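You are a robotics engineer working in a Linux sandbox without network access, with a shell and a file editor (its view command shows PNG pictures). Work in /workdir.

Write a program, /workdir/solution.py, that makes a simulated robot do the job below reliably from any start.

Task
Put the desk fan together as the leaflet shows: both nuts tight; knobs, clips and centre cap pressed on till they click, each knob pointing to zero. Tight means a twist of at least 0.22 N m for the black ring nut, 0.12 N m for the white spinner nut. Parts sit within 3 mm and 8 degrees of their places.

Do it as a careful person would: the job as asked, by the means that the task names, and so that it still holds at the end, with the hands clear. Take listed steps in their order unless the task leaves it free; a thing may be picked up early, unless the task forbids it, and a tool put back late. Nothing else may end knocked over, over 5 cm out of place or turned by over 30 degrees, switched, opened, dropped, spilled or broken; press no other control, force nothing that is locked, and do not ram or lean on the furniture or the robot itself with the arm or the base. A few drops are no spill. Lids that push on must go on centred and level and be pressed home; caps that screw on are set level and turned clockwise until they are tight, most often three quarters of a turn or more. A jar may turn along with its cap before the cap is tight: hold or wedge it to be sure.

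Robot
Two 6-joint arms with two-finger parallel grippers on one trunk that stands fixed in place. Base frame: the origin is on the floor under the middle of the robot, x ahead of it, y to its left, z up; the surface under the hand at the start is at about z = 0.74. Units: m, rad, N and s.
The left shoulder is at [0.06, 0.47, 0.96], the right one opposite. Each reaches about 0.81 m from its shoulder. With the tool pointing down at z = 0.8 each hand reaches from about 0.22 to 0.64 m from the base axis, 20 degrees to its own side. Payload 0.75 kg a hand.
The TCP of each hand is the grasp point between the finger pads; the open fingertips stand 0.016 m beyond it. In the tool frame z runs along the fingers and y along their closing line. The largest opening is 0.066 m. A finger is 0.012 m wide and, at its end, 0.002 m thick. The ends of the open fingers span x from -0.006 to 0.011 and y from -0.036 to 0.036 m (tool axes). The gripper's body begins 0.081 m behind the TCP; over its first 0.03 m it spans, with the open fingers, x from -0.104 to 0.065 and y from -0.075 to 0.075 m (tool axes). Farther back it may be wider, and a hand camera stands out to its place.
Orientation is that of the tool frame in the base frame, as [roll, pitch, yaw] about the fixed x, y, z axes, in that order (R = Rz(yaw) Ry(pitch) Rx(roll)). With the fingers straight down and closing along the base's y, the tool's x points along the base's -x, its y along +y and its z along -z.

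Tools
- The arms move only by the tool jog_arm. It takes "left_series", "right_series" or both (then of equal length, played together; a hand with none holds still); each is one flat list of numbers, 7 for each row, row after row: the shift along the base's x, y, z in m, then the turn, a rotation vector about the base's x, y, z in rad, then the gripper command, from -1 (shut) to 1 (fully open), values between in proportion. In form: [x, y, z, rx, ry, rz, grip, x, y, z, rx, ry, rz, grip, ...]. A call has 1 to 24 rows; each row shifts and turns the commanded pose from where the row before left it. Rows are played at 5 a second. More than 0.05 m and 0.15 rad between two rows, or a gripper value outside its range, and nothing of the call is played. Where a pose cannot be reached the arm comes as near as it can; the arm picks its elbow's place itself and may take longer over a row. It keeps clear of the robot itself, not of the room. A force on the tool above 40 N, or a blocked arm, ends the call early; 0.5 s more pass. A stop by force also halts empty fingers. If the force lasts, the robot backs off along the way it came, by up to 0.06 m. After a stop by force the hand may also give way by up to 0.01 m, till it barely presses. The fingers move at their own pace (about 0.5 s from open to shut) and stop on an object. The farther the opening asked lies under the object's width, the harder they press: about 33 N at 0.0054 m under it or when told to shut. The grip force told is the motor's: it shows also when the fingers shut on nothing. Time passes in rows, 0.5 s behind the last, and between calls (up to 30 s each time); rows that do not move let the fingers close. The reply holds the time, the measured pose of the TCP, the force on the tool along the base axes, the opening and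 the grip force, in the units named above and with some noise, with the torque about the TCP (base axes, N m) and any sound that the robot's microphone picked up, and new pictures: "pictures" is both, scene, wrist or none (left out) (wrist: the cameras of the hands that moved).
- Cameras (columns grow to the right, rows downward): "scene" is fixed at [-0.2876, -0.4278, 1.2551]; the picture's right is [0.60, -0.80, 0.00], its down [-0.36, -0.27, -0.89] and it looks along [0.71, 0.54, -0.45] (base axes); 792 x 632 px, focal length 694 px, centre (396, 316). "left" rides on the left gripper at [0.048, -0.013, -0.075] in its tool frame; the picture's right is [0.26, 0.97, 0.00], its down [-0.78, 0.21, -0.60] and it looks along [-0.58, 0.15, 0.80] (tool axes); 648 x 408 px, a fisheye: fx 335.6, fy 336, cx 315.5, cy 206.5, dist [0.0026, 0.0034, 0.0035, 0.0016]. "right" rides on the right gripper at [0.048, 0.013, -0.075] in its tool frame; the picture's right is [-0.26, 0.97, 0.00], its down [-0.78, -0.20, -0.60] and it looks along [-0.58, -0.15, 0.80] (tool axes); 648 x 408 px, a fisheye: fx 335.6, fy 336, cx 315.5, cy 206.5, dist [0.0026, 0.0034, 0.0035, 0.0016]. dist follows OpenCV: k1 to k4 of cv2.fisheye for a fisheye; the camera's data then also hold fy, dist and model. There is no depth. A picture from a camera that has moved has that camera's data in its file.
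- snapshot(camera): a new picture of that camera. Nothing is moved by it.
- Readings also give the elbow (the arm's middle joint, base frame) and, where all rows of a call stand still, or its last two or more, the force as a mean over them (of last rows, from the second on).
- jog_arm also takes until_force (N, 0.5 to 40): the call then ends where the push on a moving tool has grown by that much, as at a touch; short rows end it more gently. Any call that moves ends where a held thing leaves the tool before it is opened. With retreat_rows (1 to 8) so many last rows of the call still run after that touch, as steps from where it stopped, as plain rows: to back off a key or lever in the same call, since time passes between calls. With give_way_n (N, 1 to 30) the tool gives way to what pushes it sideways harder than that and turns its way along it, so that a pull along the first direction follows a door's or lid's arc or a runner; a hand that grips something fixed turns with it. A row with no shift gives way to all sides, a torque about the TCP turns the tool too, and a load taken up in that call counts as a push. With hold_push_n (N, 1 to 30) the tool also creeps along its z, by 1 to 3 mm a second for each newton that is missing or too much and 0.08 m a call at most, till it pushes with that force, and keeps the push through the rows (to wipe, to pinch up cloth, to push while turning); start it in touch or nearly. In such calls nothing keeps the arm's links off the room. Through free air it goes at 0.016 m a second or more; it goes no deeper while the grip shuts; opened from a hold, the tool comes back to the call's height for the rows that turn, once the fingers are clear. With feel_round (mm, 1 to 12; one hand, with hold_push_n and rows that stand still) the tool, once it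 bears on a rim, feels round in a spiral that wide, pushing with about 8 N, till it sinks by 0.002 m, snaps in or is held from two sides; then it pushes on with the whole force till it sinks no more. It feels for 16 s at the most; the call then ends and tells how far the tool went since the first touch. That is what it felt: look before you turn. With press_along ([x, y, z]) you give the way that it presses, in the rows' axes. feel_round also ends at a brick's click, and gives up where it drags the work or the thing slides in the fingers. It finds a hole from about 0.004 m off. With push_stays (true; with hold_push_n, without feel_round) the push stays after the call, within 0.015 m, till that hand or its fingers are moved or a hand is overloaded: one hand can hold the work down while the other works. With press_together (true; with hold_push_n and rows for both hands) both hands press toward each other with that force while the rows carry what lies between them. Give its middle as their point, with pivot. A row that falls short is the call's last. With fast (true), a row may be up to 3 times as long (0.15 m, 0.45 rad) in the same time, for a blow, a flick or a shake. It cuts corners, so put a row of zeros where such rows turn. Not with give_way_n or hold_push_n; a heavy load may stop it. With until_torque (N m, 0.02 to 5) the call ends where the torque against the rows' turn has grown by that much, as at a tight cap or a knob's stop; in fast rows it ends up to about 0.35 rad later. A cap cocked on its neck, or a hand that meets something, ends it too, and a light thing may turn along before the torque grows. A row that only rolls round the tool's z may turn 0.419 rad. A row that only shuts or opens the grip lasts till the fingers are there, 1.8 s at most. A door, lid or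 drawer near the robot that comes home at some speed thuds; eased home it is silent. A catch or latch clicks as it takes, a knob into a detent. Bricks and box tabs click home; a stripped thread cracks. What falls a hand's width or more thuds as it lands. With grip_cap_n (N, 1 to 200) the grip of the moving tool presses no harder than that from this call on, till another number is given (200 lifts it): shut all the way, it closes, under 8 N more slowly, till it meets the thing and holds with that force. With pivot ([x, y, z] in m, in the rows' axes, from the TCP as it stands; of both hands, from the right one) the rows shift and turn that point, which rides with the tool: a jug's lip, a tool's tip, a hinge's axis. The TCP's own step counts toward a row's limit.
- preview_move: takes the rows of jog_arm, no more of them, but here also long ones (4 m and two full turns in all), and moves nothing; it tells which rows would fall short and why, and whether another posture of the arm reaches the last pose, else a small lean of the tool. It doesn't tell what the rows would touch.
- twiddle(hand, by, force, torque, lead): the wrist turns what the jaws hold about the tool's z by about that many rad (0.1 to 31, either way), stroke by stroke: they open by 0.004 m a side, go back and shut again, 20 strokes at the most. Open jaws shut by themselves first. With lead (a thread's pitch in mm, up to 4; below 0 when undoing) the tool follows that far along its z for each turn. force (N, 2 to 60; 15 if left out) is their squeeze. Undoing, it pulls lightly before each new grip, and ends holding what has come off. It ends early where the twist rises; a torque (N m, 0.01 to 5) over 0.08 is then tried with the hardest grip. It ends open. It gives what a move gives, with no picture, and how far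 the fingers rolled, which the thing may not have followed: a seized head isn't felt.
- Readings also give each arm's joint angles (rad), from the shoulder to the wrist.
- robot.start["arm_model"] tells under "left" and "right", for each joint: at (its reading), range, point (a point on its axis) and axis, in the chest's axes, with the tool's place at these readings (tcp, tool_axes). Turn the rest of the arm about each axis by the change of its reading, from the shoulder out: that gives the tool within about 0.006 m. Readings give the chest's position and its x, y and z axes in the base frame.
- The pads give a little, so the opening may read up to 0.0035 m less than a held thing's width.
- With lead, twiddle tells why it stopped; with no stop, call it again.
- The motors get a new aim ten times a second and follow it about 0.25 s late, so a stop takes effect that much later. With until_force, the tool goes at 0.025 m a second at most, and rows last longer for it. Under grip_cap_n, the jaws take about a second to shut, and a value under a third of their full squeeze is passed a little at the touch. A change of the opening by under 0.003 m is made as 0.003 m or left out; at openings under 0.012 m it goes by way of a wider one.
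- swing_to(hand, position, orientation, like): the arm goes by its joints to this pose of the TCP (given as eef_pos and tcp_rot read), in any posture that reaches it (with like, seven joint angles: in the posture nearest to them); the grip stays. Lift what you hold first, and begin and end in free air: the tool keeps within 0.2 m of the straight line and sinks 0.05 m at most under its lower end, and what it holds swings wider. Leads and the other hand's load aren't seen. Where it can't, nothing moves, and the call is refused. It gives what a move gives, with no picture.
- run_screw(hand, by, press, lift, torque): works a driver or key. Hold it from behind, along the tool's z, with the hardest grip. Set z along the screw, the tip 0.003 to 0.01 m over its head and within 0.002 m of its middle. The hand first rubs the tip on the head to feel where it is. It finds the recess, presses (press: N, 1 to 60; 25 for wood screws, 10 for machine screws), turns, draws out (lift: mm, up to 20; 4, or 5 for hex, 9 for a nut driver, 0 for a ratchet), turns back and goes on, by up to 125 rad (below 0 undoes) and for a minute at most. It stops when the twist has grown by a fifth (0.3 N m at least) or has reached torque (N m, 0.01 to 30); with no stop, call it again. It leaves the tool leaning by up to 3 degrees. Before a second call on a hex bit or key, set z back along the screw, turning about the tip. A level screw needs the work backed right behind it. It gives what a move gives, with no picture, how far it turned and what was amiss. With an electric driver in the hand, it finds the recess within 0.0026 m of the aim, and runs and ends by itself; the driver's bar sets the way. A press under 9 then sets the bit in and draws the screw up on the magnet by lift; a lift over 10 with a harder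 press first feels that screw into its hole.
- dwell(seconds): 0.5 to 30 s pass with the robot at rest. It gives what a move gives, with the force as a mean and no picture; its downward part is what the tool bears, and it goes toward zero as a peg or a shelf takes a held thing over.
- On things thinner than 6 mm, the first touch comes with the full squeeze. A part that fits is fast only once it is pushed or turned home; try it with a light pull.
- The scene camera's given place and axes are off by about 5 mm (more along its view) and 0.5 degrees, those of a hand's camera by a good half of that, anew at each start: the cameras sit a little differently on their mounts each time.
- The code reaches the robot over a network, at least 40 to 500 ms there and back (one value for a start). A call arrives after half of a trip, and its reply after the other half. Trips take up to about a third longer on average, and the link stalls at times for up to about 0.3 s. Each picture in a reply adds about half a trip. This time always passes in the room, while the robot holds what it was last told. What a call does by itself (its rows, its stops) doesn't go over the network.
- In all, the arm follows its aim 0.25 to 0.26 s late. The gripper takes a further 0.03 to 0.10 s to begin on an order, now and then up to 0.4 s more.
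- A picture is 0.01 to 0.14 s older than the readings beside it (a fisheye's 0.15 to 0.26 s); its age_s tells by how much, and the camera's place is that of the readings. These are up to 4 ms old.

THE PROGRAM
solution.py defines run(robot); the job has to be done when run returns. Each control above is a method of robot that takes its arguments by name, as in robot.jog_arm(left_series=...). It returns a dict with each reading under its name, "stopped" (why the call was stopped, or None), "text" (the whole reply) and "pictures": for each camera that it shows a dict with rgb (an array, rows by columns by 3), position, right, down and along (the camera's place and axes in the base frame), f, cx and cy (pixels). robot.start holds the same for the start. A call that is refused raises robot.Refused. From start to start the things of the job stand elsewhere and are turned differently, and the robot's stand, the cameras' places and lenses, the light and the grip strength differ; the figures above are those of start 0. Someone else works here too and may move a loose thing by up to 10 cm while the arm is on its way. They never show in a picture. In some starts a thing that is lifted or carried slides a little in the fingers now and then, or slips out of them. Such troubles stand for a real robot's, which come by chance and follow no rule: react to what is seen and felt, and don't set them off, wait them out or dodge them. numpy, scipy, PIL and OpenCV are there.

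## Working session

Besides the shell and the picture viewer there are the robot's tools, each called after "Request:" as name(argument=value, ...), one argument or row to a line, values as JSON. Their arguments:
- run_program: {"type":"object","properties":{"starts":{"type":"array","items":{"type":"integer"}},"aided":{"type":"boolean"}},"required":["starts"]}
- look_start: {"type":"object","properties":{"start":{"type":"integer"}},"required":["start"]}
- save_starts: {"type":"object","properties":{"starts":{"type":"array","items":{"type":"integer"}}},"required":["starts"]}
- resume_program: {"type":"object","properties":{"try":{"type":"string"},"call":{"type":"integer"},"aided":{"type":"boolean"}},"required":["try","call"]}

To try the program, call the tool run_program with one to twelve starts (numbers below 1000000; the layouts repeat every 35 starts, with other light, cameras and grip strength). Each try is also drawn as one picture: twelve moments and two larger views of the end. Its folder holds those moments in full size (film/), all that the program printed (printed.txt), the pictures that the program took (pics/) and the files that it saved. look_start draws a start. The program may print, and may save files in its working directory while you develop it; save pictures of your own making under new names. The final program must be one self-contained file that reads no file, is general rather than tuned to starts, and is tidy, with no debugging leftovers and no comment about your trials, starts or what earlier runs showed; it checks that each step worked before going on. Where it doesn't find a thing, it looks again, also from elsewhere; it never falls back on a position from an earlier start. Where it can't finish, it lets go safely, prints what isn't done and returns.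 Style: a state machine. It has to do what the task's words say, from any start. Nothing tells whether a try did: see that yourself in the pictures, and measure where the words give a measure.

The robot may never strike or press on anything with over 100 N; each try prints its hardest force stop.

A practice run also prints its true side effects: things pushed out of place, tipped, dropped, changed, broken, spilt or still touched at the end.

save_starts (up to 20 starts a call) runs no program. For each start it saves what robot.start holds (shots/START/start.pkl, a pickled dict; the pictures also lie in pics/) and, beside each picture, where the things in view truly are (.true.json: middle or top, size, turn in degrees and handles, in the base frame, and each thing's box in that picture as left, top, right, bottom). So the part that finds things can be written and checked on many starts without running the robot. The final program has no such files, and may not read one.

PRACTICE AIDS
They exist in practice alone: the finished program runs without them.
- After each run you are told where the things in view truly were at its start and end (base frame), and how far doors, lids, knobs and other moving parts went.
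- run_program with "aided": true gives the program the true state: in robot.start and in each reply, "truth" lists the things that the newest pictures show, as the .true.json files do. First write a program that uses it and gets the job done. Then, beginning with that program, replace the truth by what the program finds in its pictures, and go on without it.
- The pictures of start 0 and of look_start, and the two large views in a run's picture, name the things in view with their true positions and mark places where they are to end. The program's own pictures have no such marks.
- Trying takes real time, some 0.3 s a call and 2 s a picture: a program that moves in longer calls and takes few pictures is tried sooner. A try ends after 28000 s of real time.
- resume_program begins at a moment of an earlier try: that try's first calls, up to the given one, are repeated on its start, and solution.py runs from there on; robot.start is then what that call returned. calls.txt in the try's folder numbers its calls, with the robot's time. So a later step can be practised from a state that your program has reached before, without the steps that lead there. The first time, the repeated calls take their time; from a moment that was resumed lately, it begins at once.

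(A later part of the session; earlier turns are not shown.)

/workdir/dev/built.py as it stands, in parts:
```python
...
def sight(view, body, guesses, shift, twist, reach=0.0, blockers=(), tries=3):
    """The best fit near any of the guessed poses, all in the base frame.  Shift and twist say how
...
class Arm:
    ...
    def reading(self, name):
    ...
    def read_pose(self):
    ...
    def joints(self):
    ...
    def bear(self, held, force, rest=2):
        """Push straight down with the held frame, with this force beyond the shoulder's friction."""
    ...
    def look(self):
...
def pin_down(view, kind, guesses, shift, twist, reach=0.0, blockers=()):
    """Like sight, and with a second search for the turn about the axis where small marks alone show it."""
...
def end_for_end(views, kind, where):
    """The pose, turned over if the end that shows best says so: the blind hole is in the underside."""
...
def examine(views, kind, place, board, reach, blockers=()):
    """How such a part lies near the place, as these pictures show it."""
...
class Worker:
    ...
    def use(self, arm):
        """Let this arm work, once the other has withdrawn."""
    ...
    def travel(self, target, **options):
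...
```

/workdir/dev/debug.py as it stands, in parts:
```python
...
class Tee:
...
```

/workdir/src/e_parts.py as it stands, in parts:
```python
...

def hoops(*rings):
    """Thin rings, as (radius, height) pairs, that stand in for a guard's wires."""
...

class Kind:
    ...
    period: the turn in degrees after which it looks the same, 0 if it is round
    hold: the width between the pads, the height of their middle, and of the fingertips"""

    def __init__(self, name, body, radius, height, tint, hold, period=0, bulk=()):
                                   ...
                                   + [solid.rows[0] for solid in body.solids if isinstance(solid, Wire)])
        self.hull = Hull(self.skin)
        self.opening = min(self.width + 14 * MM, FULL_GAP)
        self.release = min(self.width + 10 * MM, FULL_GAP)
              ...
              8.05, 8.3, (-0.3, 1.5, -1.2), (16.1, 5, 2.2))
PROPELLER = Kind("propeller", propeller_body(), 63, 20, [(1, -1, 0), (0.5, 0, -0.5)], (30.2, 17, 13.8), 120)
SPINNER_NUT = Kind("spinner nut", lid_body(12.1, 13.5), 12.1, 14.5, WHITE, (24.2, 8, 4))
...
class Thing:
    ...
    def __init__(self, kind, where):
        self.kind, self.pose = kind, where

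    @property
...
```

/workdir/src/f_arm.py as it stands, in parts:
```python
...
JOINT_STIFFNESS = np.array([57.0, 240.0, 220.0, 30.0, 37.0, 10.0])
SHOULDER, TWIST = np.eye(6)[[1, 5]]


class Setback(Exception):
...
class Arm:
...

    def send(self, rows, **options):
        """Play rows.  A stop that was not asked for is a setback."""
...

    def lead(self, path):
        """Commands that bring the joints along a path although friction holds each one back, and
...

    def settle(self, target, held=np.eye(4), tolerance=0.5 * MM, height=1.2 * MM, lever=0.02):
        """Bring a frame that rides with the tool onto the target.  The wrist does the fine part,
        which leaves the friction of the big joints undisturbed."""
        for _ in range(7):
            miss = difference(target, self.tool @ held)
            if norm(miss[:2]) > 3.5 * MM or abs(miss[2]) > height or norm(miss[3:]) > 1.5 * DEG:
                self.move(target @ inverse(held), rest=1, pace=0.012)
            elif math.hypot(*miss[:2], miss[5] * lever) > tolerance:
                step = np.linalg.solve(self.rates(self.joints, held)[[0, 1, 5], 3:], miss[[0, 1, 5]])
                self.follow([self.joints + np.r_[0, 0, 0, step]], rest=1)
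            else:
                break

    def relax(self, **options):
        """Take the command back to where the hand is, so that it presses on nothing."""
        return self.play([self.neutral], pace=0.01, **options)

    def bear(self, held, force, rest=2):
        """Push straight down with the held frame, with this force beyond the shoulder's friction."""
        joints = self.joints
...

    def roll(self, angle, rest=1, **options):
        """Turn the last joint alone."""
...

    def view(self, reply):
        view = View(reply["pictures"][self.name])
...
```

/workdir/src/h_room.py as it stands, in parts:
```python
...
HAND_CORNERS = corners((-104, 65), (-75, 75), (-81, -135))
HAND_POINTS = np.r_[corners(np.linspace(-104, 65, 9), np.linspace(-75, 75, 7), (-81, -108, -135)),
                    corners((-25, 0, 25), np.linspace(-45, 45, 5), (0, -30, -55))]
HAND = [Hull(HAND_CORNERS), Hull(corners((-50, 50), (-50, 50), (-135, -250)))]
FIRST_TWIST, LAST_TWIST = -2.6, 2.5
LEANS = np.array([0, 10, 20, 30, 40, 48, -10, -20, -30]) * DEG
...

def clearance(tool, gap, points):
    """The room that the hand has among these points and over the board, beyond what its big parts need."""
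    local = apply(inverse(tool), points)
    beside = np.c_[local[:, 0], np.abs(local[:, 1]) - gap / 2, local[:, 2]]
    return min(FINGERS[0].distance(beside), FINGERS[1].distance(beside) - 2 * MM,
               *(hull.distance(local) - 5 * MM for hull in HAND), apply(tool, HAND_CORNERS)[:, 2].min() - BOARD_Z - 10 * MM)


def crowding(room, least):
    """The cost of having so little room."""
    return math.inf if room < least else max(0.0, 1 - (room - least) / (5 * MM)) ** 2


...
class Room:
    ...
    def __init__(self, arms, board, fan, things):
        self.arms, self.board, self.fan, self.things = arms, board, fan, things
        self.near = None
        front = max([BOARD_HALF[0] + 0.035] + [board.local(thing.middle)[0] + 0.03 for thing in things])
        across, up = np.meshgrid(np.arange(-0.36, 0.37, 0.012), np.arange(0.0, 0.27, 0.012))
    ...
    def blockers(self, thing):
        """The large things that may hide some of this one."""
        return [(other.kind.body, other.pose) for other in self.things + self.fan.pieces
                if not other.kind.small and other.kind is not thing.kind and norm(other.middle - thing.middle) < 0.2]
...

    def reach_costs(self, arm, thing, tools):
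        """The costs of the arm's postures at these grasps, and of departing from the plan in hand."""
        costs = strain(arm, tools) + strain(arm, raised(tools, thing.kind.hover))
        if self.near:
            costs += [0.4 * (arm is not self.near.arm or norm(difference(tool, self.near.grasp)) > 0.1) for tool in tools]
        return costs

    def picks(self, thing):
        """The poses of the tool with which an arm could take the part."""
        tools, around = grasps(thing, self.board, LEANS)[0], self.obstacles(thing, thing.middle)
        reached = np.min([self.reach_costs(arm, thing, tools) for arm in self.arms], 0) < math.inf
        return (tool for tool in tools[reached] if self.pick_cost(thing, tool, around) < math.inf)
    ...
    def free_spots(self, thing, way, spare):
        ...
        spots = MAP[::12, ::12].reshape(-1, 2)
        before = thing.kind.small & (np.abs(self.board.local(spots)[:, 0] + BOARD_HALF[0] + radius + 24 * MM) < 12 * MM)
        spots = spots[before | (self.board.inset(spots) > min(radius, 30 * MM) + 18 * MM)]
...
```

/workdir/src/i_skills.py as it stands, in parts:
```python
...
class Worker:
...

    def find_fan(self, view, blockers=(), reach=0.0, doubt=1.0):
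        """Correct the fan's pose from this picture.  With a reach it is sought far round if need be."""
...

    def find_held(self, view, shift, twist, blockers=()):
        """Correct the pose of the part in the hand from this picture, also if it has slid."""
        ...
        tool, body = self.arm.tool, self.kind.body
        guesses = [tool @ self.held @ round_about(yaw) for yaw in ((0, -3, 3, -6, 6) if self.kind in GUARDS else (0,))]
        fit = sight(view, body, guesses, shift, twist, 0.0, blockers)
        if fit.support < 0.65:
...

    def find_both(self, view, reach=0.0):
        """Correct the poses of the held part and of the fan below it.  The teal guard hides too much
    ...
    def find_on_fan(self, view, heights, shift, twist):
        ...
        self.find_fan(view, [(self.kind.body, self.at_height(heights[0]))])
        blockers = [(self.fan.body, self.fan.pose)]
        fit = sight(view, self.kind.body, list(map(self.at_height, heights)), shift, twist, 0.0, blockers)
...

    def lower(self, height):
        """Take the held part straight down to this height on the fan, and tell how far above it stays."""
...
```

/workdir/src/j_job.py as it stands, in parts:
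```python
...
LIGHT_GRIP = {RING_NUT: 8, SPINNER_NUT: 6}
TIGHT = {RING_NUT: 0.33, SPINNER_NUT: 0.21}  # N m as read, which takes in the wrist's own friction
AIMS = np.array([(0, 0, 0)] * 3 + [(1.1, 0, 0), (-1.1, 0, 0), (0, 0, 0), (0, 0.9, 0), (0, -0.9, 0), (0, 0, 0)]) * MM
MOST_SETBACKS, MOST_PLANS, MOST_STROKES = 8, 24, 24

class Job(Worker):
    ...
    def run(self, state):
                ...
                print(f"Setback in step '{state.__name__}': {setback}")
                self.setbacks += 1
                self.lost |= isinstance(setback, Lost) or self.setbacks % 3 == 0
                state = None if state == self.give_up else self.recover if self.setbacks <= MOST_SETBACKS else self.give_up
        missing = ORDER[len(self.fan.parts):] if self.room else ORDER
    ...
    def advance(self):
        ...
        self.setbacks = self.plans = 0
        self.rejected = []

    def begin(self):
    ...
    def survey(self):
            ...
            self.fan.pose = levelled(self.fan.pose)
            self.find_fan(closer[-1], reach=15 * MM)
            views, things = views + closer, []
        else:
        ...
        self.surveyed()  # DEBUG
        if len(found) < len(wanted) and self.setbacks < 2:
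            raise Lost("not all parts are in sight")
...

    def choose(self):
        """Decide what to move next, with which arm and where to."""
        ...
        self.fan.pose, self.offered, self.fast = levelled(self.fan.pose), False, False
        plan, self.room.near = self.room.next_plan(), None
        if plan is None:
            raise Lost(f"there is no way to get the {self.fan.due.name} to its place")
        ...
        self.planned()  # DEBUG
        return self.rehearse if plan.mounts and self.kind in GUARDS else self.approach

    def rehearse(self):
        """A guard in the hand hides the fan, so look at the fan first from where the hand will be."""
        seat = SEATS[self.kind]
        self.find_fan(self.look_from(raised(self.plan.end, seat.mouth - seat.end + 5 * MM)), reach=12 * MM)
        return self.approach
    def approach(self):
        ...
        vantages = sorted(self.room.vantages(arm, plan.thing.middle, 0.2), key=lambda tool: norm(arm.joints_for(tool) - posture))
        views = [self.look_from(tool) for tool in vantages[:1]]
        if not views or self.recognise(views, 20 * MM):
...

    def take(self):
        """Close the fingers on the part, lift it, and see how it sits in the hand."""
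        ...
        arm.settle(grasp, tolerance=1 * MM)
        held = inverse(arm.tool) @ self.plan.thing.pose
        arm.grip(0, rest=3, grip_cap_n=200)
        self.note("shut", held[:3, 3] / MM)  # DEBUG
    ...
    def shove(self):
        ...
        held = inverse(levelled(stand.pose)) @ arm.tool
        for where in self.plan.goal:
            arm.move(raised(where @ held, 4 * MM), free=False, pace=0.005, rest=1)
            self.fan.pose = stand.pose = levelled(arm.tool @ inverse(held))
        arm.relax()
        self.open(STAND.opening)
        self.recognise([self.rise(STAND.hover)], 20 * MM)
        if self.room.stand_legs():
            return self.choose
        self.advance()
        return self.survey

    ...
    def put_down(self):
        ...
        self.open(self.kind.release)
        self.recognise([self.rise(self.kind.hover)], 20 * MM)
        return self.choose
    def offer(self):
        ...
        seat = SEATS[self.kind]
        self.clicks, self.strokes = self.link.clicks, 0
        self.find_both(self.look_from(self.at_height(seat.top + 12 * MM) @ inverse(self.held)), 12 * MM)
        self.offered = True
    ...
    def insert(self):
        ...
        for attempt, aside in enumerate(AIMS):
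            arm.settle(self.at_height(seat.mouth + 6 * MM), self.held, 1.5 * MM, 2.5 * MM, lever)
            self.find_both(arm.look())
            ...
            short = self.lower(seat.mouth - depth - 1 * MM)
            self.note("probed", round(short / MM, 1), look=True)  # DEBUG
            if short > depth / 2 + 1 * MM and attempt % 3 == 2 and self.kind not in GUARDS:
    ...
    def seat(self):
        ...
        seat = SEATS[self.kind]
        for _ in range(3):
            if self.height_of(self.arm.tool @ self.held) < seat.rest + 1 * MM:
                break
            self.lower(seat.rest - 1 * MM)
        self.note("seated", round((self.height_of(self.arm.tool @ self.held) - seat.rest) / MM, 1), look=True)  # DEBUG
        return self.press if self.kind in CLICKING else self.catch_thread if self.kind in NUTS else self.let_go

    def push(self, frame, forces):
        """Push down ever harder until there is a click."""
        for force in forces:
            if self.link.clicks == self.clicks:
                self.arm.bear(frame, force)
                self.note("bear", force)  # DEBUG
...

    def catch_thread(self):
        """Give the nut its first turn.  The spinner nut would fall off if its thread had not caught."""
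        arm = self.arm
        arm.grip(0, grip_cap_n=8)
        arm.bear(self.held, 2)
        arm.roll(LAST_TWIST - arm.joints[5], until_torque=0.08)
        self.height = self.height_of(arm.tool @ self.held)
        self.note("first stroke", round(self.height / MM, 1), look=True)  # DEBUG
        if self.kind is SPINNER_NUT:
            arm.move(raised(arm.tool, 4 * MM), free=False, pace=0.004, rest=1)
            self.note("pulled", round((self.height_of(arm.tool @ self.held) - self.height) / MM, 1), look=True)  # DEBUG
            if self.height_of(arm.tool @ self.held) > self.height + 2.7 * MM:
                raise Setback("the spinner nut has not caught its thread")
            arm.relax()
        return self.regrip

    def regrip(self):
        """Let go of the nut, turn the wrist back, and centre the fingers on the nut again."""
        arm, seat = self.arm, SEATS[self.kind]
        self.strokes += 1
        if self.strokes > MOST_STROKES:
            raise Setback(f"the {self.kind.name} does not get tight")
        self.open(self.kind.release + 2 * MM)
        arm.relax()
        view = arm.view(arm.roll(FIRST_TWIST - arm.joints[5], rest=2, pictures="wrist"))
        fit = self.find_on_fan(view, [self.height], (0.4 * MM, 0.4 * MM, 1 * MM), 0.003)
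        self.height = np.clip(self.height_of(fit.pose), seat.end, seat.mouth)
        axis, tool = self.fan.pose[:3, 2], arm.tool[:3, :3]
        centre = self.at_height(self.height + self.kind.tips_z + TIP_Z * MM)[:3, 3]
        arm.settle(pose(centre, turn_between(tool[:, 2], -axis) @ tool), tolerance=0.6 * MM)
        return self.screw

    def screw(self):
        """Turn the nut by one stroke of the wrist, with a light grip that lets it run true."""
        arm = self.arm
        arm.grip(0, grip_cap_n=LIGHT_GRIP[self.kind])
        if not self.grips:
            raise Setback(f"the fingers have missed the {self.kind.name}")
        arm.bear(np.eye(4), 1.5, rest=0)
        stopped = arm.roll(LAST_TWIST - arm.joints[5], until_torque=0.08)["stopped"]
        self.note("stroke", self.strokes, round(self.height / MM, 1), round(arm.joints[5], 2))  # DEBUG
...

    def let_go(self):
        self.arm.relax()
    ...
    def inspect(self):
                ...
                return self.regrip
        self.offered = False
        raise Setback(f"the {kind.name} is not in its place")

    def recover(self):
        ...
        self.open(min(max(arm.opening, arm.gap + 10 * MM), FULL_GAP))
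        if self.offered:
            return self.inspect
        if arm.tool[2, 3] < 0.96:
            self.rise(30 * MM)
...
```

```bash
cd /workdir; cat > /tmp/a.py <<'E'
import sys,re; sys.path.insert(0,'/workdir/dev')
from debug import *
np.set_printoptions(precision=3)
for run,a,b in (('runs/039_start101',470,478),('runs/039_start106',397,402)):
  R=Replay(run,0,10**9).R
  for n in range(a,b):
    _,name,kw,d=R[n]
    for s in('left','right'):
        if s+'_series' in kw:
            rows=np.array(kw[s+'_series']).reshape(-1,7)
            print(n,s,len(rows),rows[:,:3].sum(0)*1e3,np.array(d[s+'_eef_pos'])*1e3,np.array(d[s+'_tcp_rot']),extra(d)[50:200])
E
python /tmp/a.py
```

```text
470 right 13 [ 88.719 271.391  -3.255] [ 368.8 -146.2 1012.6] [ 3.136  0.068 -3.009] 
471 right 13 [-140.354  230.785 -152.788] [227.7  86.3 858.1] [ 3.115  0.113 -2.882] 
472 right 14 [ 29.117  -5.558 -60.056] [258.8  72.2 809.9] [-3.1    0.625 -3.131] arm can: row 9 (row 9: the arm would meet the robot's body; short by 0.006 m and 0.105 rad)
473 right 6 [ -0.51    5.756 -26.861] [259.7  68.6 805.3] [-3.063  0.579 -3.1  ] arm can: row 3 (row 3: the arm would meet the robot's body; short by 0.008 m and 0.052 rad)
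474 right 6 [ -1.951   7.357 -12.897] [258.7  72.9 805.5] [-3.082  0.59  -3.083] arm can: row 5 (row 5: the arm would meet the robot's body; short by 0.01 m and 0.087 rad)
475 right 6 [ -0.711   3.691 -12.797] [255.2  77.6 807.4] [-3.107  0.594 -3.098] arm can: row 4 (row 4: the arm would meet the robot's body; short by 0.005 m and 0.035 rad)
476 right 6 [  0.983   2.812 -13.634] [255.4  78.3 807.1] [-3.115  0.593 -3.073] arm can: row 4 (row 4: the arm would meet the robot's body; short by 0.004 m and 0.035 rad)
477 right 6 [ 1.459  6.223 -9.446] [253.1  80.2 806.8] [-3.115  0.595 -3.047] arm can: row 4 (row 4: the arm would meet the robot's body; short by 0.004 m and 0.035 rad)
397 left 11 [-92.446  25.644  25.937] [139.2 191.  971. ] [3.07  0.595 1.848] 
398 left 15 [  37.588 -158.834    6.551] [177.3  33.5 974.6] [-3.129  0.15   2.786] 
399 left 15 [ -18.184   42.54  -129.446] [158.5  74.  855.6] [3.129 0.487 2.353] rm can: row 13 (row 13: the arm would meet the robot's body; short by 0.004 m and 0.0 rad)
400 left 22 [128.187 342.882 168.102] [ 286.9  415.4 1021.7] [3.117 0.049 3.032] 
401 right 14 [ 38.492 270.205 -28.   ] [ 307.3 -160.3  985.4] [-3.039  0.26  -2.699] 
```

```bash
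cd /workdir; for r in runs/039_*; do awk '/PLAN/{k=$2} (k=="speed"||k=="timer") && /on fan/{print FILENAME, k, $0}' $r/log.txt | sed 's/runs.039_start//; s/.log.txt//' | cut -c1-150; done; awk '/PLAN timer/{p=1} /PLAN white/{p=0} p' runs/039_start102/log.txt | cut -c1-170 | tail -32
```

```text
100 speed [137]   on fan sup 0.84/106 d [ 0.8 -0.6  0.4  0.8  0.7  0. ]  TRUE-seat [-1.  -0.7  0.5] yaw 0 tilt 0
100 speed [153]   on fan sup 0.88/80 d [ 0.4  0.1 -0.6  1.5  1.5 -0.4]  TRUE-seat [ 0.  -0.7 -0.5] yaw 0 tilt 0
100 timer [183]   on fan sup 0.84/92 d [ 1.  -1.1 -0.1  0.1  1.4  0.3]  TRUE-seat [-0.4 -1.  -0.5] yaw -1 tilt 0
101 speed [178]   on fan sup 0.81/99 d [ 1.  -0.5 -0.4  1.1  1.1 -1.6]  TRUE-seat [ 0.3  1.  -0.5] yaw -3 tilt 0
101 timer [218]   on fan sup 0.80/80 d [ 0.4  0.  -0.8 -0.3  1.1  1.7]  TRUE-seat [ 0.1  0.8 -0.5] yaw 2 tilt 0
102 speed [273]   on fan sup 0.73/81 d [ 0.7 -0.3 -0.  -0.5 -1.  -0.6]  TRUE-seat [-0.6 -0.4 -0.5] yaw 0 tilt 0
102 timer [317]   on fan sup 0.79/106 d [ 0.1 -0.5  0.1  0.5 -0.1 -3.8]  TRUE-seat [ 0.1 -0.8 -0.5] yaw -7 tilt 0
103 speed [277]   on fan sup 0.82/101 d [ 1.3 -0.6  0.2  0.8  0.5 -1.5]  TRUE-seat [0.5 0.1 0.5] yaw -2 tilt 0
103 speed [288]   on fan sup 0.86/80 d [ 0.3 -0.1  0.1  0.6  1.6 -1.9]  TRUE-seat [ 0.5  0.1 -0.5] yaw -2 tilt 0
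103 timer [318]   on fan sup 0.80/81 d [ 1.  -0.8 -0.2 -0.   1.2  0.9]  TRUE-seat [ 0.1 -0.4 -0.5] yaw 0 tilt 0
104 speed [303]   on fan sup 0.85/103 d [ 0.8 -0.6 -0.3  0.5  0.5  0. ]  TRUE-seat [-0.4  0.6 -0.5] yaw 0 tilt 0
104 timer [343]   on fan sup 0.78/103 d [ 1.5 -0.3 -0.8 -0.5  1.8 -0.1]  TRUE-seat [-0.2  0.1 -0.5] yaw -1 tilt 0
105 speed [262]   on fan sup 0.86/81 d [-0.  -0.2  0.3  1.1  1.  -0.8]  TRUE-seat [-0.1  0.5 -0.5] yaw -1 tilt 0
105 timer [289]   on fan sup 0.75/81 d [ 0.5 -0.2  0.5 -0.4  1.6  1.8]  TRUE-seat [-0.9 -0.6  0.5] yaw 2 tilt 0
105 timer [306]   on fan sup 0.85/90 d [ 1.3 -0.3 -0.8  0.3  1.7  1.9]  TRUE-seat [-0.9 -0.6 -0.5] yaw 1 tilt 0
106 speed [168]   on fan sup 0.83/106 d [ 1.  -0.3  0.6  0.4  0.4  0.1]  TRUE-seat [0.  0.4 0.5] yaw 0 tilt 0
106 speed [185]   on fan sup 0.88/80 d [ 0.3 -0.1 -0.1  0.9  1.5 -0.3]  TRUE-seat [ 0.   0.4 -0.5] yaw 0 tilt 0
106 timer [213]   on fan sup 0.77/101 d [ 1.3 -0.7 -0.4 -0.   1.5 -0.2]  TRUE-seat [ 0.1 -0.2 -0.5] yaw -2 tilt 0
107 speed [193]   on fan sup 0.81/106 d [ 1.1  0.3  0.6  0.1  0.6 -1.7]  TRUE-seat [-0.4 -0.7  0.5] yaw -2 tilt 0
107 speed [210]   on fan sup 0.84/80 d [ 0.6  0.2 -0.5 -0.5  1.5 -1.9]  TRUE-seat [-0.4  0.3 -0.5] yaw -3 tilt 0
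107 timer [272]   on fan sup 0.79/102 d [ 0.8  0.4 -0.4 -0.1  0.8 -0.1]  TRUE-seat [ 0.3  0.3 -0.5] yaw 0 tilt 0
[302]   fan sup 0.70/156 d [ 0.1 -0.1 -0.1 -0.   0.  -0.2] part-seat [ 2.  -2.6  0.8 -0.6 -2.9  2. ] TRUE-seat [ 0.1 -0.8  1.5] yaw -4 tilt 4
[303]   held sup 0.73/80 d [ 0.1  0.1 -0.1 -0.  -1.5  0.9]  
[303]   fan sup 0.67/163 d [ 0.   0.3  0.1  0.  -0.   0.2] part-seat [ 2.9 -1.8 12.6 -0.8 -4.4  2.6] TRUE-seat [ 0.1  0.2 13.5] yaw -4 tilt 4
[306]   held sup 0.62/80 d [-0.1  0.   0.1  0.1  0.7  0.1]  
[306]   fan sup 0.70/170 d [ 0.2 -0.4  0.1 -0.  -0.   0. ] part-seat [-0.9 -0.7 14.5 -0.5  1.3  0.1] TRUE-seat [-1.9  1.2 15.5] yaw -7 tilt 9
[309]   aimed [-0.4  0.1  2.7 -4.5 -1.9 -0.5] F=[ -3.4 -10.5   1.1] gap=25.1 TRUE-seat [-1.9  1.2 12.5] yaw -7 tilt 7
[310]   probed 6.3 F=[-3.1 -4.4 12.1] gap=25.1 TRUE-seat [-0.9  2.2 10.5] yaw -7 tilt 7
[311] !! the right tool went since the first touch: [0.0009, -0.0025, -0.01] | stopped in row 2 (right hand): it sank and bears again, or i
[311]   felt F=[-0.1  3.   4.9] gap=25.1 TRUE-seat [0.1 0.2 0.5] yaw -7 tilt 1
[312]   held sup 0.73/78 d [-0.3  0.5  1.3 -0.7 -1.4 -0.5]  
[312]   fan sup 0.71/159 d [-0.   0.2 -0.   0.1  0.  -0.1] part-seat [ 1.3 -1.3  0.8 -0.9 -2.6  0.8] TRUE-seat [0.1 0.2 0.5] yaw -7 tilt 1
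[312]   seated -0.2 F=[-0.1  3.   4.9] gap=25.1 TRUE-seat [0.1 0.2 0.5] yaw -7 tilt 1
[312] == press t=836 cpu=156
[313]   bear 4 F=[-1.1 -3.2 12.7] gap=25.1 
[314] !! heard: snap
[314]   bear 8 F=[-4.5 -9.2 17.7] gap=25.1 
[316] == inspect t=842 cpu=156
[317]   fan sup 0.71/180 d [ 0.  -0.1  0.2 -0.2 -0.   0. ]  
[317]   on fan sup 0.79/106 d [ 0.1 -0.5  0.1  0.5 -0.1 -3.8]  TRUE-seat [ 0.1 -0.8 -0.5] yaw -7 tilt 0
[317] == choose t=844 cpu=156
   PLAN stand left at [367.   13.7] lean -0 cost 0.0 SHOVE [355.   0.] -96
[318] == approach t=849 cpu=156
[319]   loose sup 0.72/419 d [-0.3 -1.7  0.2 -0.2 -0.1  0.3] at [366.7  12.  748.2] yaw -96 tilt 0 TRUE [347.  14. 820.] yaw -96.0 tilt 0
[320]   loose sup 0.65/417 d [ 0.5 -0.3 -0.3 -0.  -0.  -0. ] at [367.3  11.6 747.9] yaw -96 tilt 0 TRUE [347.  14. 820.] yaw -96.0 tilt 0
[320] == take t=858 cpu=158
[332]   shut [ 1.4 -1.2 88.2] F=[-0.6  1.1  4.6] gap=53.6 
[332] == shove t=876 cpu=158
[336]   loose sup 0.66/411 d [-0.4 -0.6 -0.2 -0.2 -0.1  0. ] at [366.5  11.4 747.8] yaw -96 tilt 0 TRUE [346.  13. 820.] yaw -96.0 tilt 0
[336] == survey t=883 cpu=159
[365]   gauge [75, 68] [-0.5  0.3 -0.1  1.3  0.3  0.1] [-0.9  0.2 -0.7  2.2  1.6  0.7] F=[-5.4 11.9 -3.4] gap=65.7 
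   stand [365.9  11.8] -96 things whi(535,259) tea(532,-150) pro(365,277) rin(610,423) cen(303,-299) spi(487,445) spa(399,462)/89 cli(425,186) cli(424,-212) cli(286,174) 
[365] == choose t=996 cpu=209
```

```bash
cd /workdir; cp -r src /tmp/src_before_44; cat > /tmp/e1.py <<'E'
import sys; sys.path.insert(0,'/workdir/dev')
from ed import *
# ---- arm
F='src/f_arm.py'
sub(F,"SHOULDER, TWIST = np.eye(6)[[1, 5]]\n","SHOULDER, TWIST = np.eye(6)[[1, 5]]\nWRIST_SHAKE = np.outer([0.014, -0.010, 0.006, -0.003, 0], [0, 0, 0, 1, 1, 1])\n")
between(F,"    def send(self, rows, **options):","    def lead(self, path):",'''    def send(self, rows, aim, look=False, **options):
        """Play rows that take the command to the aim.  A stop that was not asked for is a setback."""
        batches = np.array_split(rows, math.ceil(len(rows) / 24))
        for number, batch in enumerate(batches, 1):
            pictures = {"pictures": "wrist"} if look and number == len(batches) else {}
            reply = self.link.call("jog_arm", **{f"{self.name}_series": np.ravel(batch).tolist()}, **pictures, **options)
            if reply["stopped"] or "out of reach" in reply["text"]:
                aim = None
            if reply["stopped"]:
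                break
        self.aim = self.neutral if aim is None else aim
        if reply["stopped"] and not {"until_torque", "feel_round"} & set(options):
            raise Setback(reply["stopped"])
        return reply

    def play(self, aims, pace=0.04, rest=0, **options):
        """Send the command through joint angles, then rest for so many rows.  The elbow is kept bent."""
        aims = np.array(aims)
        aims[:, 2] = np.maximum(aims[:, 2], JOINT_RANGE[0, 2] - 0.05)
        return self.send(self.rows_to(list(aims) + [aims[-1]] * rest, pace), aims[-1], **options)

''')
between(F,"    def settle(self, target","    def relax(self",'''    def settle(self, target, held=np.eye(4), tolerance=0.5 * MM, height=1.2 * MM, lever=0.02):
        """Bring a frame that rides with the tool onto the target.  The wrist does the fine part, with
        a dying shake that works off its friction and leaves that of the big joints undisturbed."""
        for attempt in range(9):
            miss = difference(target, self.tool @ held)
            far = norm(miss[:2]) > 3.5 * MM or abs(miss[2]) > height * (1 + attempt / 4) or norm(miss[3:]) > 1.5 * DEG
            if far and attempt < 6:
                self.move(target @ inverse(held), rest=1, pace=0.012)
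            elif tolerance < math.hypot(*miss[:2], miss[5] * lever) < 10 * MM:
                step = np.linalg.solve(self.rates(self.joints, held)[[0, 1, 5], 3:], miss[[0, 1, 5]])
                self.play(self.neutral + np.r_[0, 0, 0, step] + WRIST_SHAKE, rest=1)
            else:
                break

    def drag(self, target):
        """Go on to the target against a load: the command moves by as much as the hand is short."""
        return self.play([self.aim + self.joints_for(target) - self.joints], pace=0.004, rest=1)

''')
between(F,"    def roll(self, angle","    def view(self, reply):",'''    def roll(self, angle, pace=0.4, rest=1, **options):
        """Turn the last joint alone, by at most `pace` radians a row."""
        count = math.ceil(abs(angle) / pace)
        step = linkage(self.shoulder, self.aim)[0][:3, 2] * angle / max(count, 1)
        rows = [[0, 0, 0, *step, self.grip_command]] * count + [[0] * 6 + [self.grip_command]] * rest
        return self.send(rows, self.aim + TWIST * angle, **options)

    def grip(self, opening, rest=2, **options):
        """Move the fingers.  Their jolt loosens the joints, so the command is put where the hand is."""
        self.opening = opening
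        return self.play([self.neutral], rest=rest, **options)

''')
# ---- parts
P='src/e_parts.py'
sub(P,'''def hoops(*rings):''','''def blades():
    """Plates that stand in for the faces of the propeller's blades."""
    return [Solid((24, 34, 22), (-1, 1), shows="", at=round_about(angle) @ placed(39.5, 0, 9.7, rot_x(11 * DEG)))
            for angle in (0, 120, 240)]


def hoops(*rings):''')
sub(P,"(30.2, 17, 13.8), 120)","(30.2, 17.5, 14.5), 120, blades())")
sub(P,'''    hold: the width between the pads, the height of their middle, and of the fingertips"""''','''    hold: the width between the pads, the height of their middle, and of the fingertips
    bulk: solids that take up room and hide what is behind them, but whose edges are not looked for"""''')
sub(P,"        self.hull = Hull(self.skin)\n","        self.hull, self.cover = Hull(self.skin), Body(solids)\n")
sub(P,"        self.kind, self.pose = kind, where\n","        self.kind, self.pose, self.views = kind, where, []\n")
# ---- room
R='src/h_room.py'
sub(R,"FIRST_TWIST, LAST_TWIST","TRUNK = np.array([0.195, 0.835])  # the x of its front and the z of its top\nFIRST_TWIST, LAST_TWIST")
between(R,"def clearance(tool, gap, points):","def crowding(",'''def clearance(tool, gap, points):
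    """The room that the hand has among these points, over the board and before the robot's trunk,
    beyond what its big parts need."""
    local = apply(inverse(tool), points)
    beside = np.c_[local[:, 0], np.abs(local[:, 1]) - gap / 2, local[:, 2]]
    edges = apply(tool, np.r_[HAND_EDGES, TIP_EDGES * [1, gap / 2 + 8 * MM, 1]])
    return min(FINGERS[0].distance(beside), FINGERS[1].distance(beside) - 2 * MM,
               *(hull.distance(local) - 5 * MM for hull in HAND), apply(tool, HAND_CORNERS)[:, 2].min() - BOARD_Z - 10 * MM,
               (edges[:, ::2] - TRUNK).max(1).min())


''')
sub(R,"HAND_POINTS = np.r_","HAND_EDGES, TIP_EDGES = corners((-104, 65), (-75, 75), (-81, -111)), corners((-6, 11), (-1000, 1000), TIP_Z)\nHAND_POINTS = np.r_")
sub(R,"        self.near = None\n        front","        self.near, self.shunned = None, []\n        front")
between(R,"    def reach_costs(self","    def picks(self",'''    def reach_costs(self, arm, thing, tools):
        """The costs of the arm's postures at these grasps, of departing from the plan in hand, and of
        doing again what has gone wrong."""
        def like(plan, within):
            return (arm is plan.arm) & (norm(tools - plan.grasp, axis=(1, 2)) < within)

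        costs = strain(arm, tools) + strain(arm, raised(tools, thing.kind.hover))
        costs += sum(0.5 * like(plan, 0.5) for plan in self.shunned if plan.thing.kind is thing.kind)
        return costs + 0.4 * ~like(self.near, 0.15) if self.near else costs

''')
sub(R,"        before = thing.kind.small & (np.abs(","        steady = thing.kind.small and tilt_of(thing.pose) < 50 * DEG\n        before = steady & (np.abs(")
sub(R,"return [(other.kind.body, other.pose) for other in self.things + self.fan.pieces","return [(other.kind.cover, other.pose) for other in self.things + self.fan.pieces")
# ---- skills
S='src/i_skills.py'
between(S,"    def find_fan(self","    def find_held(self",'''    def find_fan(self, view, blockers=(), doubt=1.0):
        """Correct the fan's pose from this picture, and tell whether it shows.  In full doubt, allow
        that it has slid or turned, and seek it far round if need be."""
        def searched(guesses, shift, twist, reach, margin):
            other = sight(view, fan.body, guesses, shift, twist, reach, blockers, tries=6)
            return other if other.support > max(fit.support + margin, 0.4) and other.count > min(fit.count / 2, 60) else fit

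        fan = self.fan
        fit = sight(view, fan.body, [fan.pose], doubt * FAN_SHIFT, doubt * FAN_TWIST, 0.0, blockers)
        if doubt == 1:
            fit = searched([fan.pose], FAN_SHIFT, FAN_TWIST, 10 * MM, 0.04)
        if doubt == 1 and not blockers:
            fit = searched([fan.pose @ round_about(yaw) for yaw in range(-42, 43, 6)], FAN_SHIFT, FAN_TWIST, 15 * MM, 0.05)
        if doubt == 1 and fit.support < 0.4:
            steps = np.arange(-0.1, 0.11, 0.04)
            guesses = [pose((x, y, 0)) @ levelled(fan.pose) @ round_about(yaw) for x in steps for y in steps for yaw in (-20, 0, 20)]
            fit = searched(guesses, (20 * MM, 20 * MM, 2 * MM), (0.01, 0.01, 0.2), 25 * MM, 0.1)
        self.seen("fan", view, fan.body, fit, fan.pose, blockers)  # DEBUG
        if fit.support > 0.33:
            fan.pose = fit.pose
        return fit.support > 0.33

    def need_fan(self, view, blockers=(), doubt=1.0):
        if not self.find_fan(view, blockers, doubt):
            raise Lost("the fan does not show where it should stand")

    def recognise(self, view, reach):
        """Find the planned part again near its place, with the help of the last pictures of it, and move
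        the grasp along with it.  Tells whether the plan still suits the way it lies."""
        thing, kind, blockers = self.plan.thing, self.kind, self.room.blockers(self.plan.thing)
        views = thing.views = thing.views[-2:] + [view]
        where = end_for_end(views, kind, examine(views, kind, thing.middle[:2], self.room.board, reach, blockers).pose)
        fit = pin_down(view, kind, [where], (3 * MM, 3 * MM, 2 * MM), (1 * DEG, 1 * DEG, 5 * DEG), 5 * MM * kind.small, blockers)
        self.seen("loose", view, kind.body, fit, thing.pose, blockers)  # DEBUG
        if fit.support < 0.45:
            self.rejected.append(thing)
            raise Lost(f"the {kind.name} is not where it was")
        before, old = thing.middle, thing.pose
        thing.pose = min((fit.pose @ round_about(yaw) for yaw in range(0, 360, kind.period or 2)),
                         key=lambda turned: norm(difference(turned, old)[3:]))
        step = difference(thing.pose, old)
        self.plan.grasp = pose(thing.middle, rot_z(step[5])) @ pose(-before) @ self.plan.grasp
        if kind is STAND:
            self.fan.pose = thing.pose
        return norm(step[:3]) < 12 * MM and norm(step[3:]) < 8 * DEG

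''')
sub(S,'''        guesses = [tool @ self.held @ round_about(yaw) for yaw in ((0, -3, 3, -6, 6) if self.kind in GUARDS else (0,))]
        fit = sight(view, body, guesses, shift, twist, 0.0, blockers)''','''        guesses = [tool @ self.held @ round_about(yaw) for yaw in ((0, -3, 3, -6, 6) if self.kind in GUARDS + KNOBS else (0,))]
        fit = sight(view, body, guesses, shift, (twist, twist, 0.06 if self.kind in KNOBS else twist), 0.0, blockers)''')
between(S,"    def find_both(self","        blockers = [(self.fan.body, self.fan.pose)]",'''    def find_both(self, view):
        """Correct the poses of the held part and of the fan below it.  The teal guard and the propeller
        hide too much of the fan to tell much that is new about it."""
        self.find_held(view, 1.2 * MM, 0.02, [(NECK_AND_SHAFT, self.fan.pose)])
        hiding = [(self.kind.cover, self.arm.tool @ self.held)]
        if self.kind is TEAL_GUARD:
            self.find_fan(view, hiding, 0.1)
        elif self.kind is not PROPELLER or not self.find_fan(view, hiding, 0.2):
            self.need_fan(view, hiding)

    def find_on_fan(self, view, heights, shift, twist):
        """The fit of the part that has been let go over its seat, at about one of these heights."""
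        self.find_fan(view, [(self.kind.cover, self.at_height(heights[0]))])
''')
s=open('/workdir/'+S).read(); i=s.index("    def lower(self, height):")
open('/workdir/'+S,'w').write(s[:i]+'''    def lower(self, target):
        """Take the held part down to the target's place, and tell how far above it stays."""
        arm = self.arm
        arm.move(pose(target[:3, 3] - (arm.tool @ self.held)[:3, 3]) @ arm.tool, free=False, pace=0.004, rest=1)
        return self.height_of(arm.tool @ self.held) - self.height_of(target)
''')
E
python /tmp/e1.py; grep -n "def rot_" src/a_geometry.py; cat dev/ed.py; sed -n 130,190p src/b_shapes.py
```

```text
46:def rot_y(angle):
51:def rot_z(angle):
def sub(path, old, new):
    path='/workdir/'+path
    t=open(path).read(); assert t.count(old)==1, (path, old, t.count(old)); open(path,'w').write(t.replace(old,new))
def between(path, a, b, new):
    path='/workdir/'+path
    t=open(path).read(); i=t.index(a); j=t.index(b,i); open(path,'w').write(t[:i]+new+t[j:])
        shares = (np.arange(count) + 0.7) / (count + 0.4)
        self.rows = (first + shares[:, None] * (last - first), np.tile(unit(last - first), (count, 1)),
                     np.tile(np.array(outward, float), (count, 1)), np.full(count, look), np.ones(count, bool))

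    def edges(self, eye):
        points, tangents, outward, looks, seen = self.rows
        rotation = self.at[:3, :3].T
        return apply(self.at, points), tangents @ rotation, outward @ rotation, looks, seen


class Body:
    def __init__(self, solids):
        self.solids = list(solids)

    def __add__(self, other):
        return Body(self.solids + other.solids)

    def moved(self, where):
        solids = [copy.copy(solid) for solid in self.solids]
        for solid in solids:
            solid.at = where @ solid.at
            solid.to_local = inverse(solid.at)
        return Body(solids)

    def all_edges(self, eye):
        rows = [solid.edges(eye) for solid in self.solids if solid.shows]
        return [np.concatenate(column) for column in zip(*rows)]

    def hides(self, points, eye, margin):
        hidden = np.zeros(len(points), bool)
        for solid in self.solids:
            if solid.solid:
                hidden |= solid.hides(points, eye, margin)
        return hidden

    def edges(self, eye):
        """The edges in sight from the eye: points, tangents, outward directions and looks."""
        *columns, seen = self.all_edges(eye)
        seen[seen] = ~self.hides(columns[0][seen], eye, -0.2 * MM)
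        return [column[seen] for column in columns]


class Hull:
    """The convex hull of some points."""

    def __init__(self, points):
        self.planes = np.unique(np.round(ConvexHull(points).equations, 5), axis=0)
        self.bounds = np.min(points, 0) - 20 * MM, np.max(points, 0) + 20 * MM

    def distance(self, points):
        """About how far the nearest of these points lies from it, up to two centimetres."""
        near = points[((points > self.bounds[0]) & (points < self.bounds[1])).all(1)]
        return (near @ self.planes[:, :3].T + self.planes[:, 3]).max(1).min(initial=20 * MM)


def placed(x=0.0, y=0.0, z=0.0, rotation=None):
    return pose(np.array([x, y, z], float) * MM, rotation)


def round_about(degrees):
    return pose(rotation=rot_z(degrees * DEG))
```

```bash
cd /workdir; sed -n 44,56p src/a_geometry.py; cat > /tmp/e2.py <<'E'
import sys; sys.path.insert(0,'/workdir/dev')
from ed import *
R='src/h_room.py'
sub(R,"HAND_EDGES, TIP_EDGES = corners((-104, 65), (-75, 75), (-81, -111)), corners((-6, 11), (-1000, 1000), TIP_Z)\n","HAND_EDGES = corners((-104, 65), (-75, 75), (-81, -111))\n")
sub(R,"TIP_EDGES * [1, gap / 2 + 8 * MM, 1]])","corners((-6, 11), np.array([-1, 1]) * (gap / 2 / MM + 8), TIP_Z)])")
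sub('src/e_parts.py',"placed(39.5, 0, 9.7, rot_x(11 * DEG))","placed(39.5, 0, 9.7, turn_between(UP, unit((0, -0.19, 1))))")
J='src/j_job.py'
sub(J,"TIGHT = {RING_NUT: 0.33, SPINNER_NUT: 0.21}","TIGHT = {RING_NUT: 0.34, SPINNER_NUT: 0.22}")
sub(J,"        self.rejected = []\n","        self.rejected, self.shunned = [], []\n")
sub(J,"                self.setbacks += 1\n","                self.setbacks += 1\n                self.shunned += [self.plan] if self.plan else []\n")
sub(J,"            self.find_fan(closer[-1], reach=15 * MM)\n","            if not any(map(self.find_fan, closer[::-1])):\n                raise Lost(\"the fan is not in sight\")\n")
sub(J,'''        if len(found) < len(wanted) and self.setbacks < 2:''','''        if self.offered and sum(thing.kind is self.kind for thing in found) < wanted.count(self.kind):
            return self.revisit
        if len(found) < len(wanted) and self.setbacks < 2:''')
sub(J,'''    def choose(self):''','''    def revisit(self):
        """A part that was let go on the fan and is not on the table may be in its place after all."""
        plan = self.plan
        self.use(plan.arm)
        self.arm.opening, self.lost = self.kind.release, False
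        self.room.things.append(plan.thing)
        self.travel(raised(self.fan.pose @ plan.seat @ inverse(plan.goal) @ plan.end, 15 * MM))
        return self.inspect

    def choose(self):''')
sub(J,"        plan, self.room.near = self.room.next_plan(), None\n","        self.room.shunned = self.shunned\n        plan, self.room.near = self.room.next_plan(), None\n")
sub(J,"self.rehearse if plan.mounts and self.kind in GUARDS else","self.rehearse if plan.mounts and not self.kind.small else")
sub(J,'''"""A guard in the hand hides the fan,''','''"""A large part in the hand hides the fan,''')
sub(J,"        self.find_fan(self.look_from(raised(self.plan.end, seat.mouth - seat.end + 5 * MM)), reach=12 * MM)","        self.need_fan(self.look_from(raised(self.plan.end, seat.mouth - seat.end + 6 * MM)))")
between(J,"        views = [self.look_from(tool) for tool in vantages[:1]]","    def take(self):",'''        if not vantages or self.recognise(self.look_from(vantages[0]), 20 * MM):
            if self.recognise(self.look_from(raised(plan.grasp, hover)), 8 * MM if vantages else 20 * MM):
                return self.take
        self.room.near = plan
        return self.choose

''')
sub(J,'''        held = inverse(arm.tool) @ self.plan.thing.pose
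        arm.grip(0,''','''        if norm(difference(arm.tool, grasp)[:3]) > 6 * MM:
            raise Setback(f"the hand does not get down to the {kind.name}")
        held, self.plan.thing.views = inverse(arm.tool) @ self.plan.thing.pose, []
        arm.grip(0,''')
between(J,"        for where in self.plan.goal:","        if self.room.stand_legs():",'''        for where in self.plan.goal:
            arm.move(raised(where @ held, 4 * MM), free=False, pace=0.005, rest=1)
            self.fan.pose = stand.pose = levelled(arm.tool @ inverse(held))
        for _ in range(3):
            arm.drag(self.plan.goal[-1] @ inverse(stand.pose) @ arm.tool)
            self.fan.pose = stand.pose = levelled(arm.tool @ inverse(held))
        arm.relax()
        self.open(STAND.opening)
        self.recognise(self.rise(STAND.hover), 20 * MM)
''')
sub(J,"self.recognise([self.rise(self.kind.hover)], 20 * MM)","self.recognise(self.rise(self.kind.hover), 20 * MM)")
sub(J,"        self.clicks, self.strokes = self.link.clicks, 0\n        self.find_both(self.look_from(self.at_height(seat.top + 12 * MM) @ inverse(self.held)), 12 * MM)",
      "        self.clicks, self.strokes, self.snug = self.link.clicks, 0, 0\n        self.find_both(self.look_from(self.at_height(seat.top + 12 * MM) @ inverse(self.held)))")
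between(J,"            arm.settle(self.at_height(seat.mouth + 6 * MM), self.held, 1.5 * MM","            self.note(\"probed\"",'''            arm.settle(self.at_height(seat.mouth + 7 * MM), self.held, 1.5 * MM, 2.5 * MM, lever)
            self.find_both(arm.look())
            shift = pose(rot_z(heading(arm.tool[:3, 0])) @ aside)
            arm.settle(shift @ self.at_height(seat.mouth + 5.5 * MM), self.held, 0.6 * MM, 2.5 * MM, lever)
            self.note("aimed", difference(arm.tool @ self.held, self.at_height(seat.mouth)) / MM, look=True)  # DEBUG
            short = self.lower(shift @ self.at_height(seat.mouth - depth - 1 * MM))
''')
between(J,"        for _ in range(3):\n            if self.height_of","    def push(self",'''        for _ in range(3):
            if self.height_of(self.arm.tool @ self.held) < seat.rest + 1 * MM:
                break
            self.lower(self.at_height(seat.rest - 1.5 * MM))
        self.note("seated", round((self.height_of(self.arm.tool @ self.held) - seat.rest) / MM, 1), look=True)  # DEBUG
        if self.kind not in CLICKING + NUTS:
            return self.let_go
        if self.height_of(self.arm.tool @ self.held) > seat.rest + 2.2 * MM:
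            raise Setback(f"the {self.kind.name} does not go down")
        return self.press if self.kind in CLICKING else self.catch_thread

''')
between(J,"    def catch_thread(self):","    def let_go(self):",'''    def catch_thread(self):
        """Give the nut its first turn."""
        arm = self.arm
        arm.grip(0, grip_cap_n=8)
        arm.bear(self.held, 2)
        arm.roll(LAST_TWIST - arm.joints[5], until_torque=0.08)
        self.height = SEATS[self.kind].rest
        self.note("first stroke", look=True)  # DEBUG
        return self.regrip

    def regrip(self):
        """Let go of the nut, turn the wrist back, and centre the fingers on the nut again."""
        arm, seat = self.arm, SEATS[self.kind]
        self.strokes += 1
        if self.strokes > MOST_STROKES:
            raise Setback(f"the {self.kind.name} does not get tight")
        arm.relax()
        self.open(self.kind.release + 2 * MM)
        view = arm.view(arm.roll(FIRST_TWIST - arm.joints[5], rest=2, look=True))
        fit = self.find_on_fan(view, [self.height], (0.4 * MM, 0.4 * MM, 1 * MM), 0.003)
        if fit.support < 0.42:
            return self.inspect
        self.height = np.clip(self.height_of(fit.pose), seat.end, seat.mouth)
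        axis, tool = self.fan.pose[:3, 2], arm.tool[:3, :3]
        grasp = pose(self.at_height(self.height + SCREWING_TIPS + TIP_Z * MM)[:3, 3], turn_between(tool[:, 2], -axis) @ tool)
        if norm(difference(grasp, arm.tool)[:2]) > 4 * MM:
            arm.move(raised(arm.tool, max(0.0, grasp[2, 3] + 14 * MM - arm.tool[2, 3])))
            arm.settle(raised(grasp, 14 * MM), tolerance=1 * MM, height=3 * MM)
        arm.settle(grasp, tolerance=0.6 * MM)
        return self.screw

    def screw(self):
        """Turn the nut by one stroke of the wrist: briskly, with a light grip that lets it run true, or,
        near its end, slowly and with the stand held down."""
        arm, seat = self.arm, SEATS[self.kind]
        near = self.snug or self.height < seat.end + 1.7 * MM
        arm.grip(0, grip_cap_n=200 if near else LIGHT_GRIP[self.kind])
        tips = self.height_of(arm.tool @ placed(0, 0, TIP_Z)) - self.height
        self.note("closed", round(tips / MM, 1))  # DEBUG
        if not self.grips or tips < 2 * MM:
            return self.regrip
        if self.snug:
            return self.tighten
        if near or self.height > seat.rest - 0.7 * MM:
            arm.bear(np.eye(4), 6 if near else 1.5, rest=0)
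        stopped = arm.roll(LAST_TWIST - arm.joints[5], 0.1 if near else 0.4, until_torque=0.08)["stopped"]
        self.note("stroke", self.strokes, round(self.height / MM, 1), round(arm.joints[5], 2))  # DEBUG
        return self.tighten if stopped and "torque" in stopped else self.regrip

    def tighten(self):
        """Grip hard, hold the stand down, and turn by small steps until the twist is enough.  The nut
        counts as tight once it takes that twist again at once, after a fresh grip."""
        arm, goal, twist = self.arm, TIGHT[self.kind], 0.0
        arm.grip(0, grip_cap_n=200)
        arm.bear(np.eye(4), 6, rest=1)
        start = arm.joints[5]
        while twist < goal and arm.aim[5] < min(start + 0.8, JOINT_RANGE[1, 5]):
            arm.roll(np.clip((goal + 0.08 - twist) / 7, 0.015, 0.04))
            twist = -arm.reading("torque") @ arm.read_pose()[:3, 2]
            self.note("twist", round(twist, 3), round(arm.joints[5], 3))  # DEBUG
        self.snug = 0 if twist < goal else self.snug + 1 if arm.joints[5] < start + 0.5 else 1
        self.fast = self.snug >= (2 if self.height < SEATS[self.kind].end + 1.7 * MM else 4)
        return self.let_go if self.fast else self.regrip

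''')
sub(J,"MOST_SETBACKS, MOST_PLANS,","SCREWING_TIPS = 5 * MM  # how high the fingertips stand above a nut's underside\nMOST_SETBACKS, MOST_PLANS,")
sub(J,'''        self.offered = False
        raise Setback(f"the {kind.name} is not in its place")''','''        raise Lost(f"the {kind.name} is not in its place")''')
sub(J,'''        if self.offered:
            return self.inspect
        if arm.tool''','''        if self.offered and not self.lost:
            return self.inspect
        if arm.tool''')
E
python /tmp/e2.py; python dev/build.py dev; grep -n "find_fan\|recognise(\|pictures=" src/*.py | cut -c1-150
```

```text
def rot_y(angle):
    c, s = math.cos(angle), math.sin(angle)
    return np.array([[c, 0, s], [0, 1, 0], [-s, 0, c]])


def rot_z(angle):
    c, s = math.cos(angle), math.sin(angle)
    return np.array([[c, -s, 0], [s, c, 0], [0, 0, 1]])


def turn_between(a, b):
src/i_skills.py:109:    def find_fan(self, view, blockers=(), doubt=1.0):
src/i_skills.py:132:        if not self.find_fan(view, blockers, doubt):
src/i_skills.py:135:    def recognise(self, view, reach):
src/i_skills.py:189:            self.find_fan(view, hiding, 0.1)
src/i_skills.py:190:        elif self.kind is not PROPELLER or not self.find_fan(view, hiding, 0.2):
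src/i_skills.py:195:        self.find_fan(view, [(self.kind.cover, self.at_height(heights[0]))])
src/j_job.py:54:            if not any(map(self.find_fan, closer[::-1])):
src/j_job.py:112:        if not vantages or self.recognise(self.look_from(vantages[0]), 20 * MM):
src/j_job.py:113:            if self.recognise(self.look_from(raised(plan.grasp, hover)), 8 * MM if vantages else 20 * MM):
src/j_job.py:149:        self.recognise(self.rise(STAND.hover), 20 * MM)
src/j_job.py:179:        self.recognise(self.rise(self.kind.hover), 20 * MM)
```

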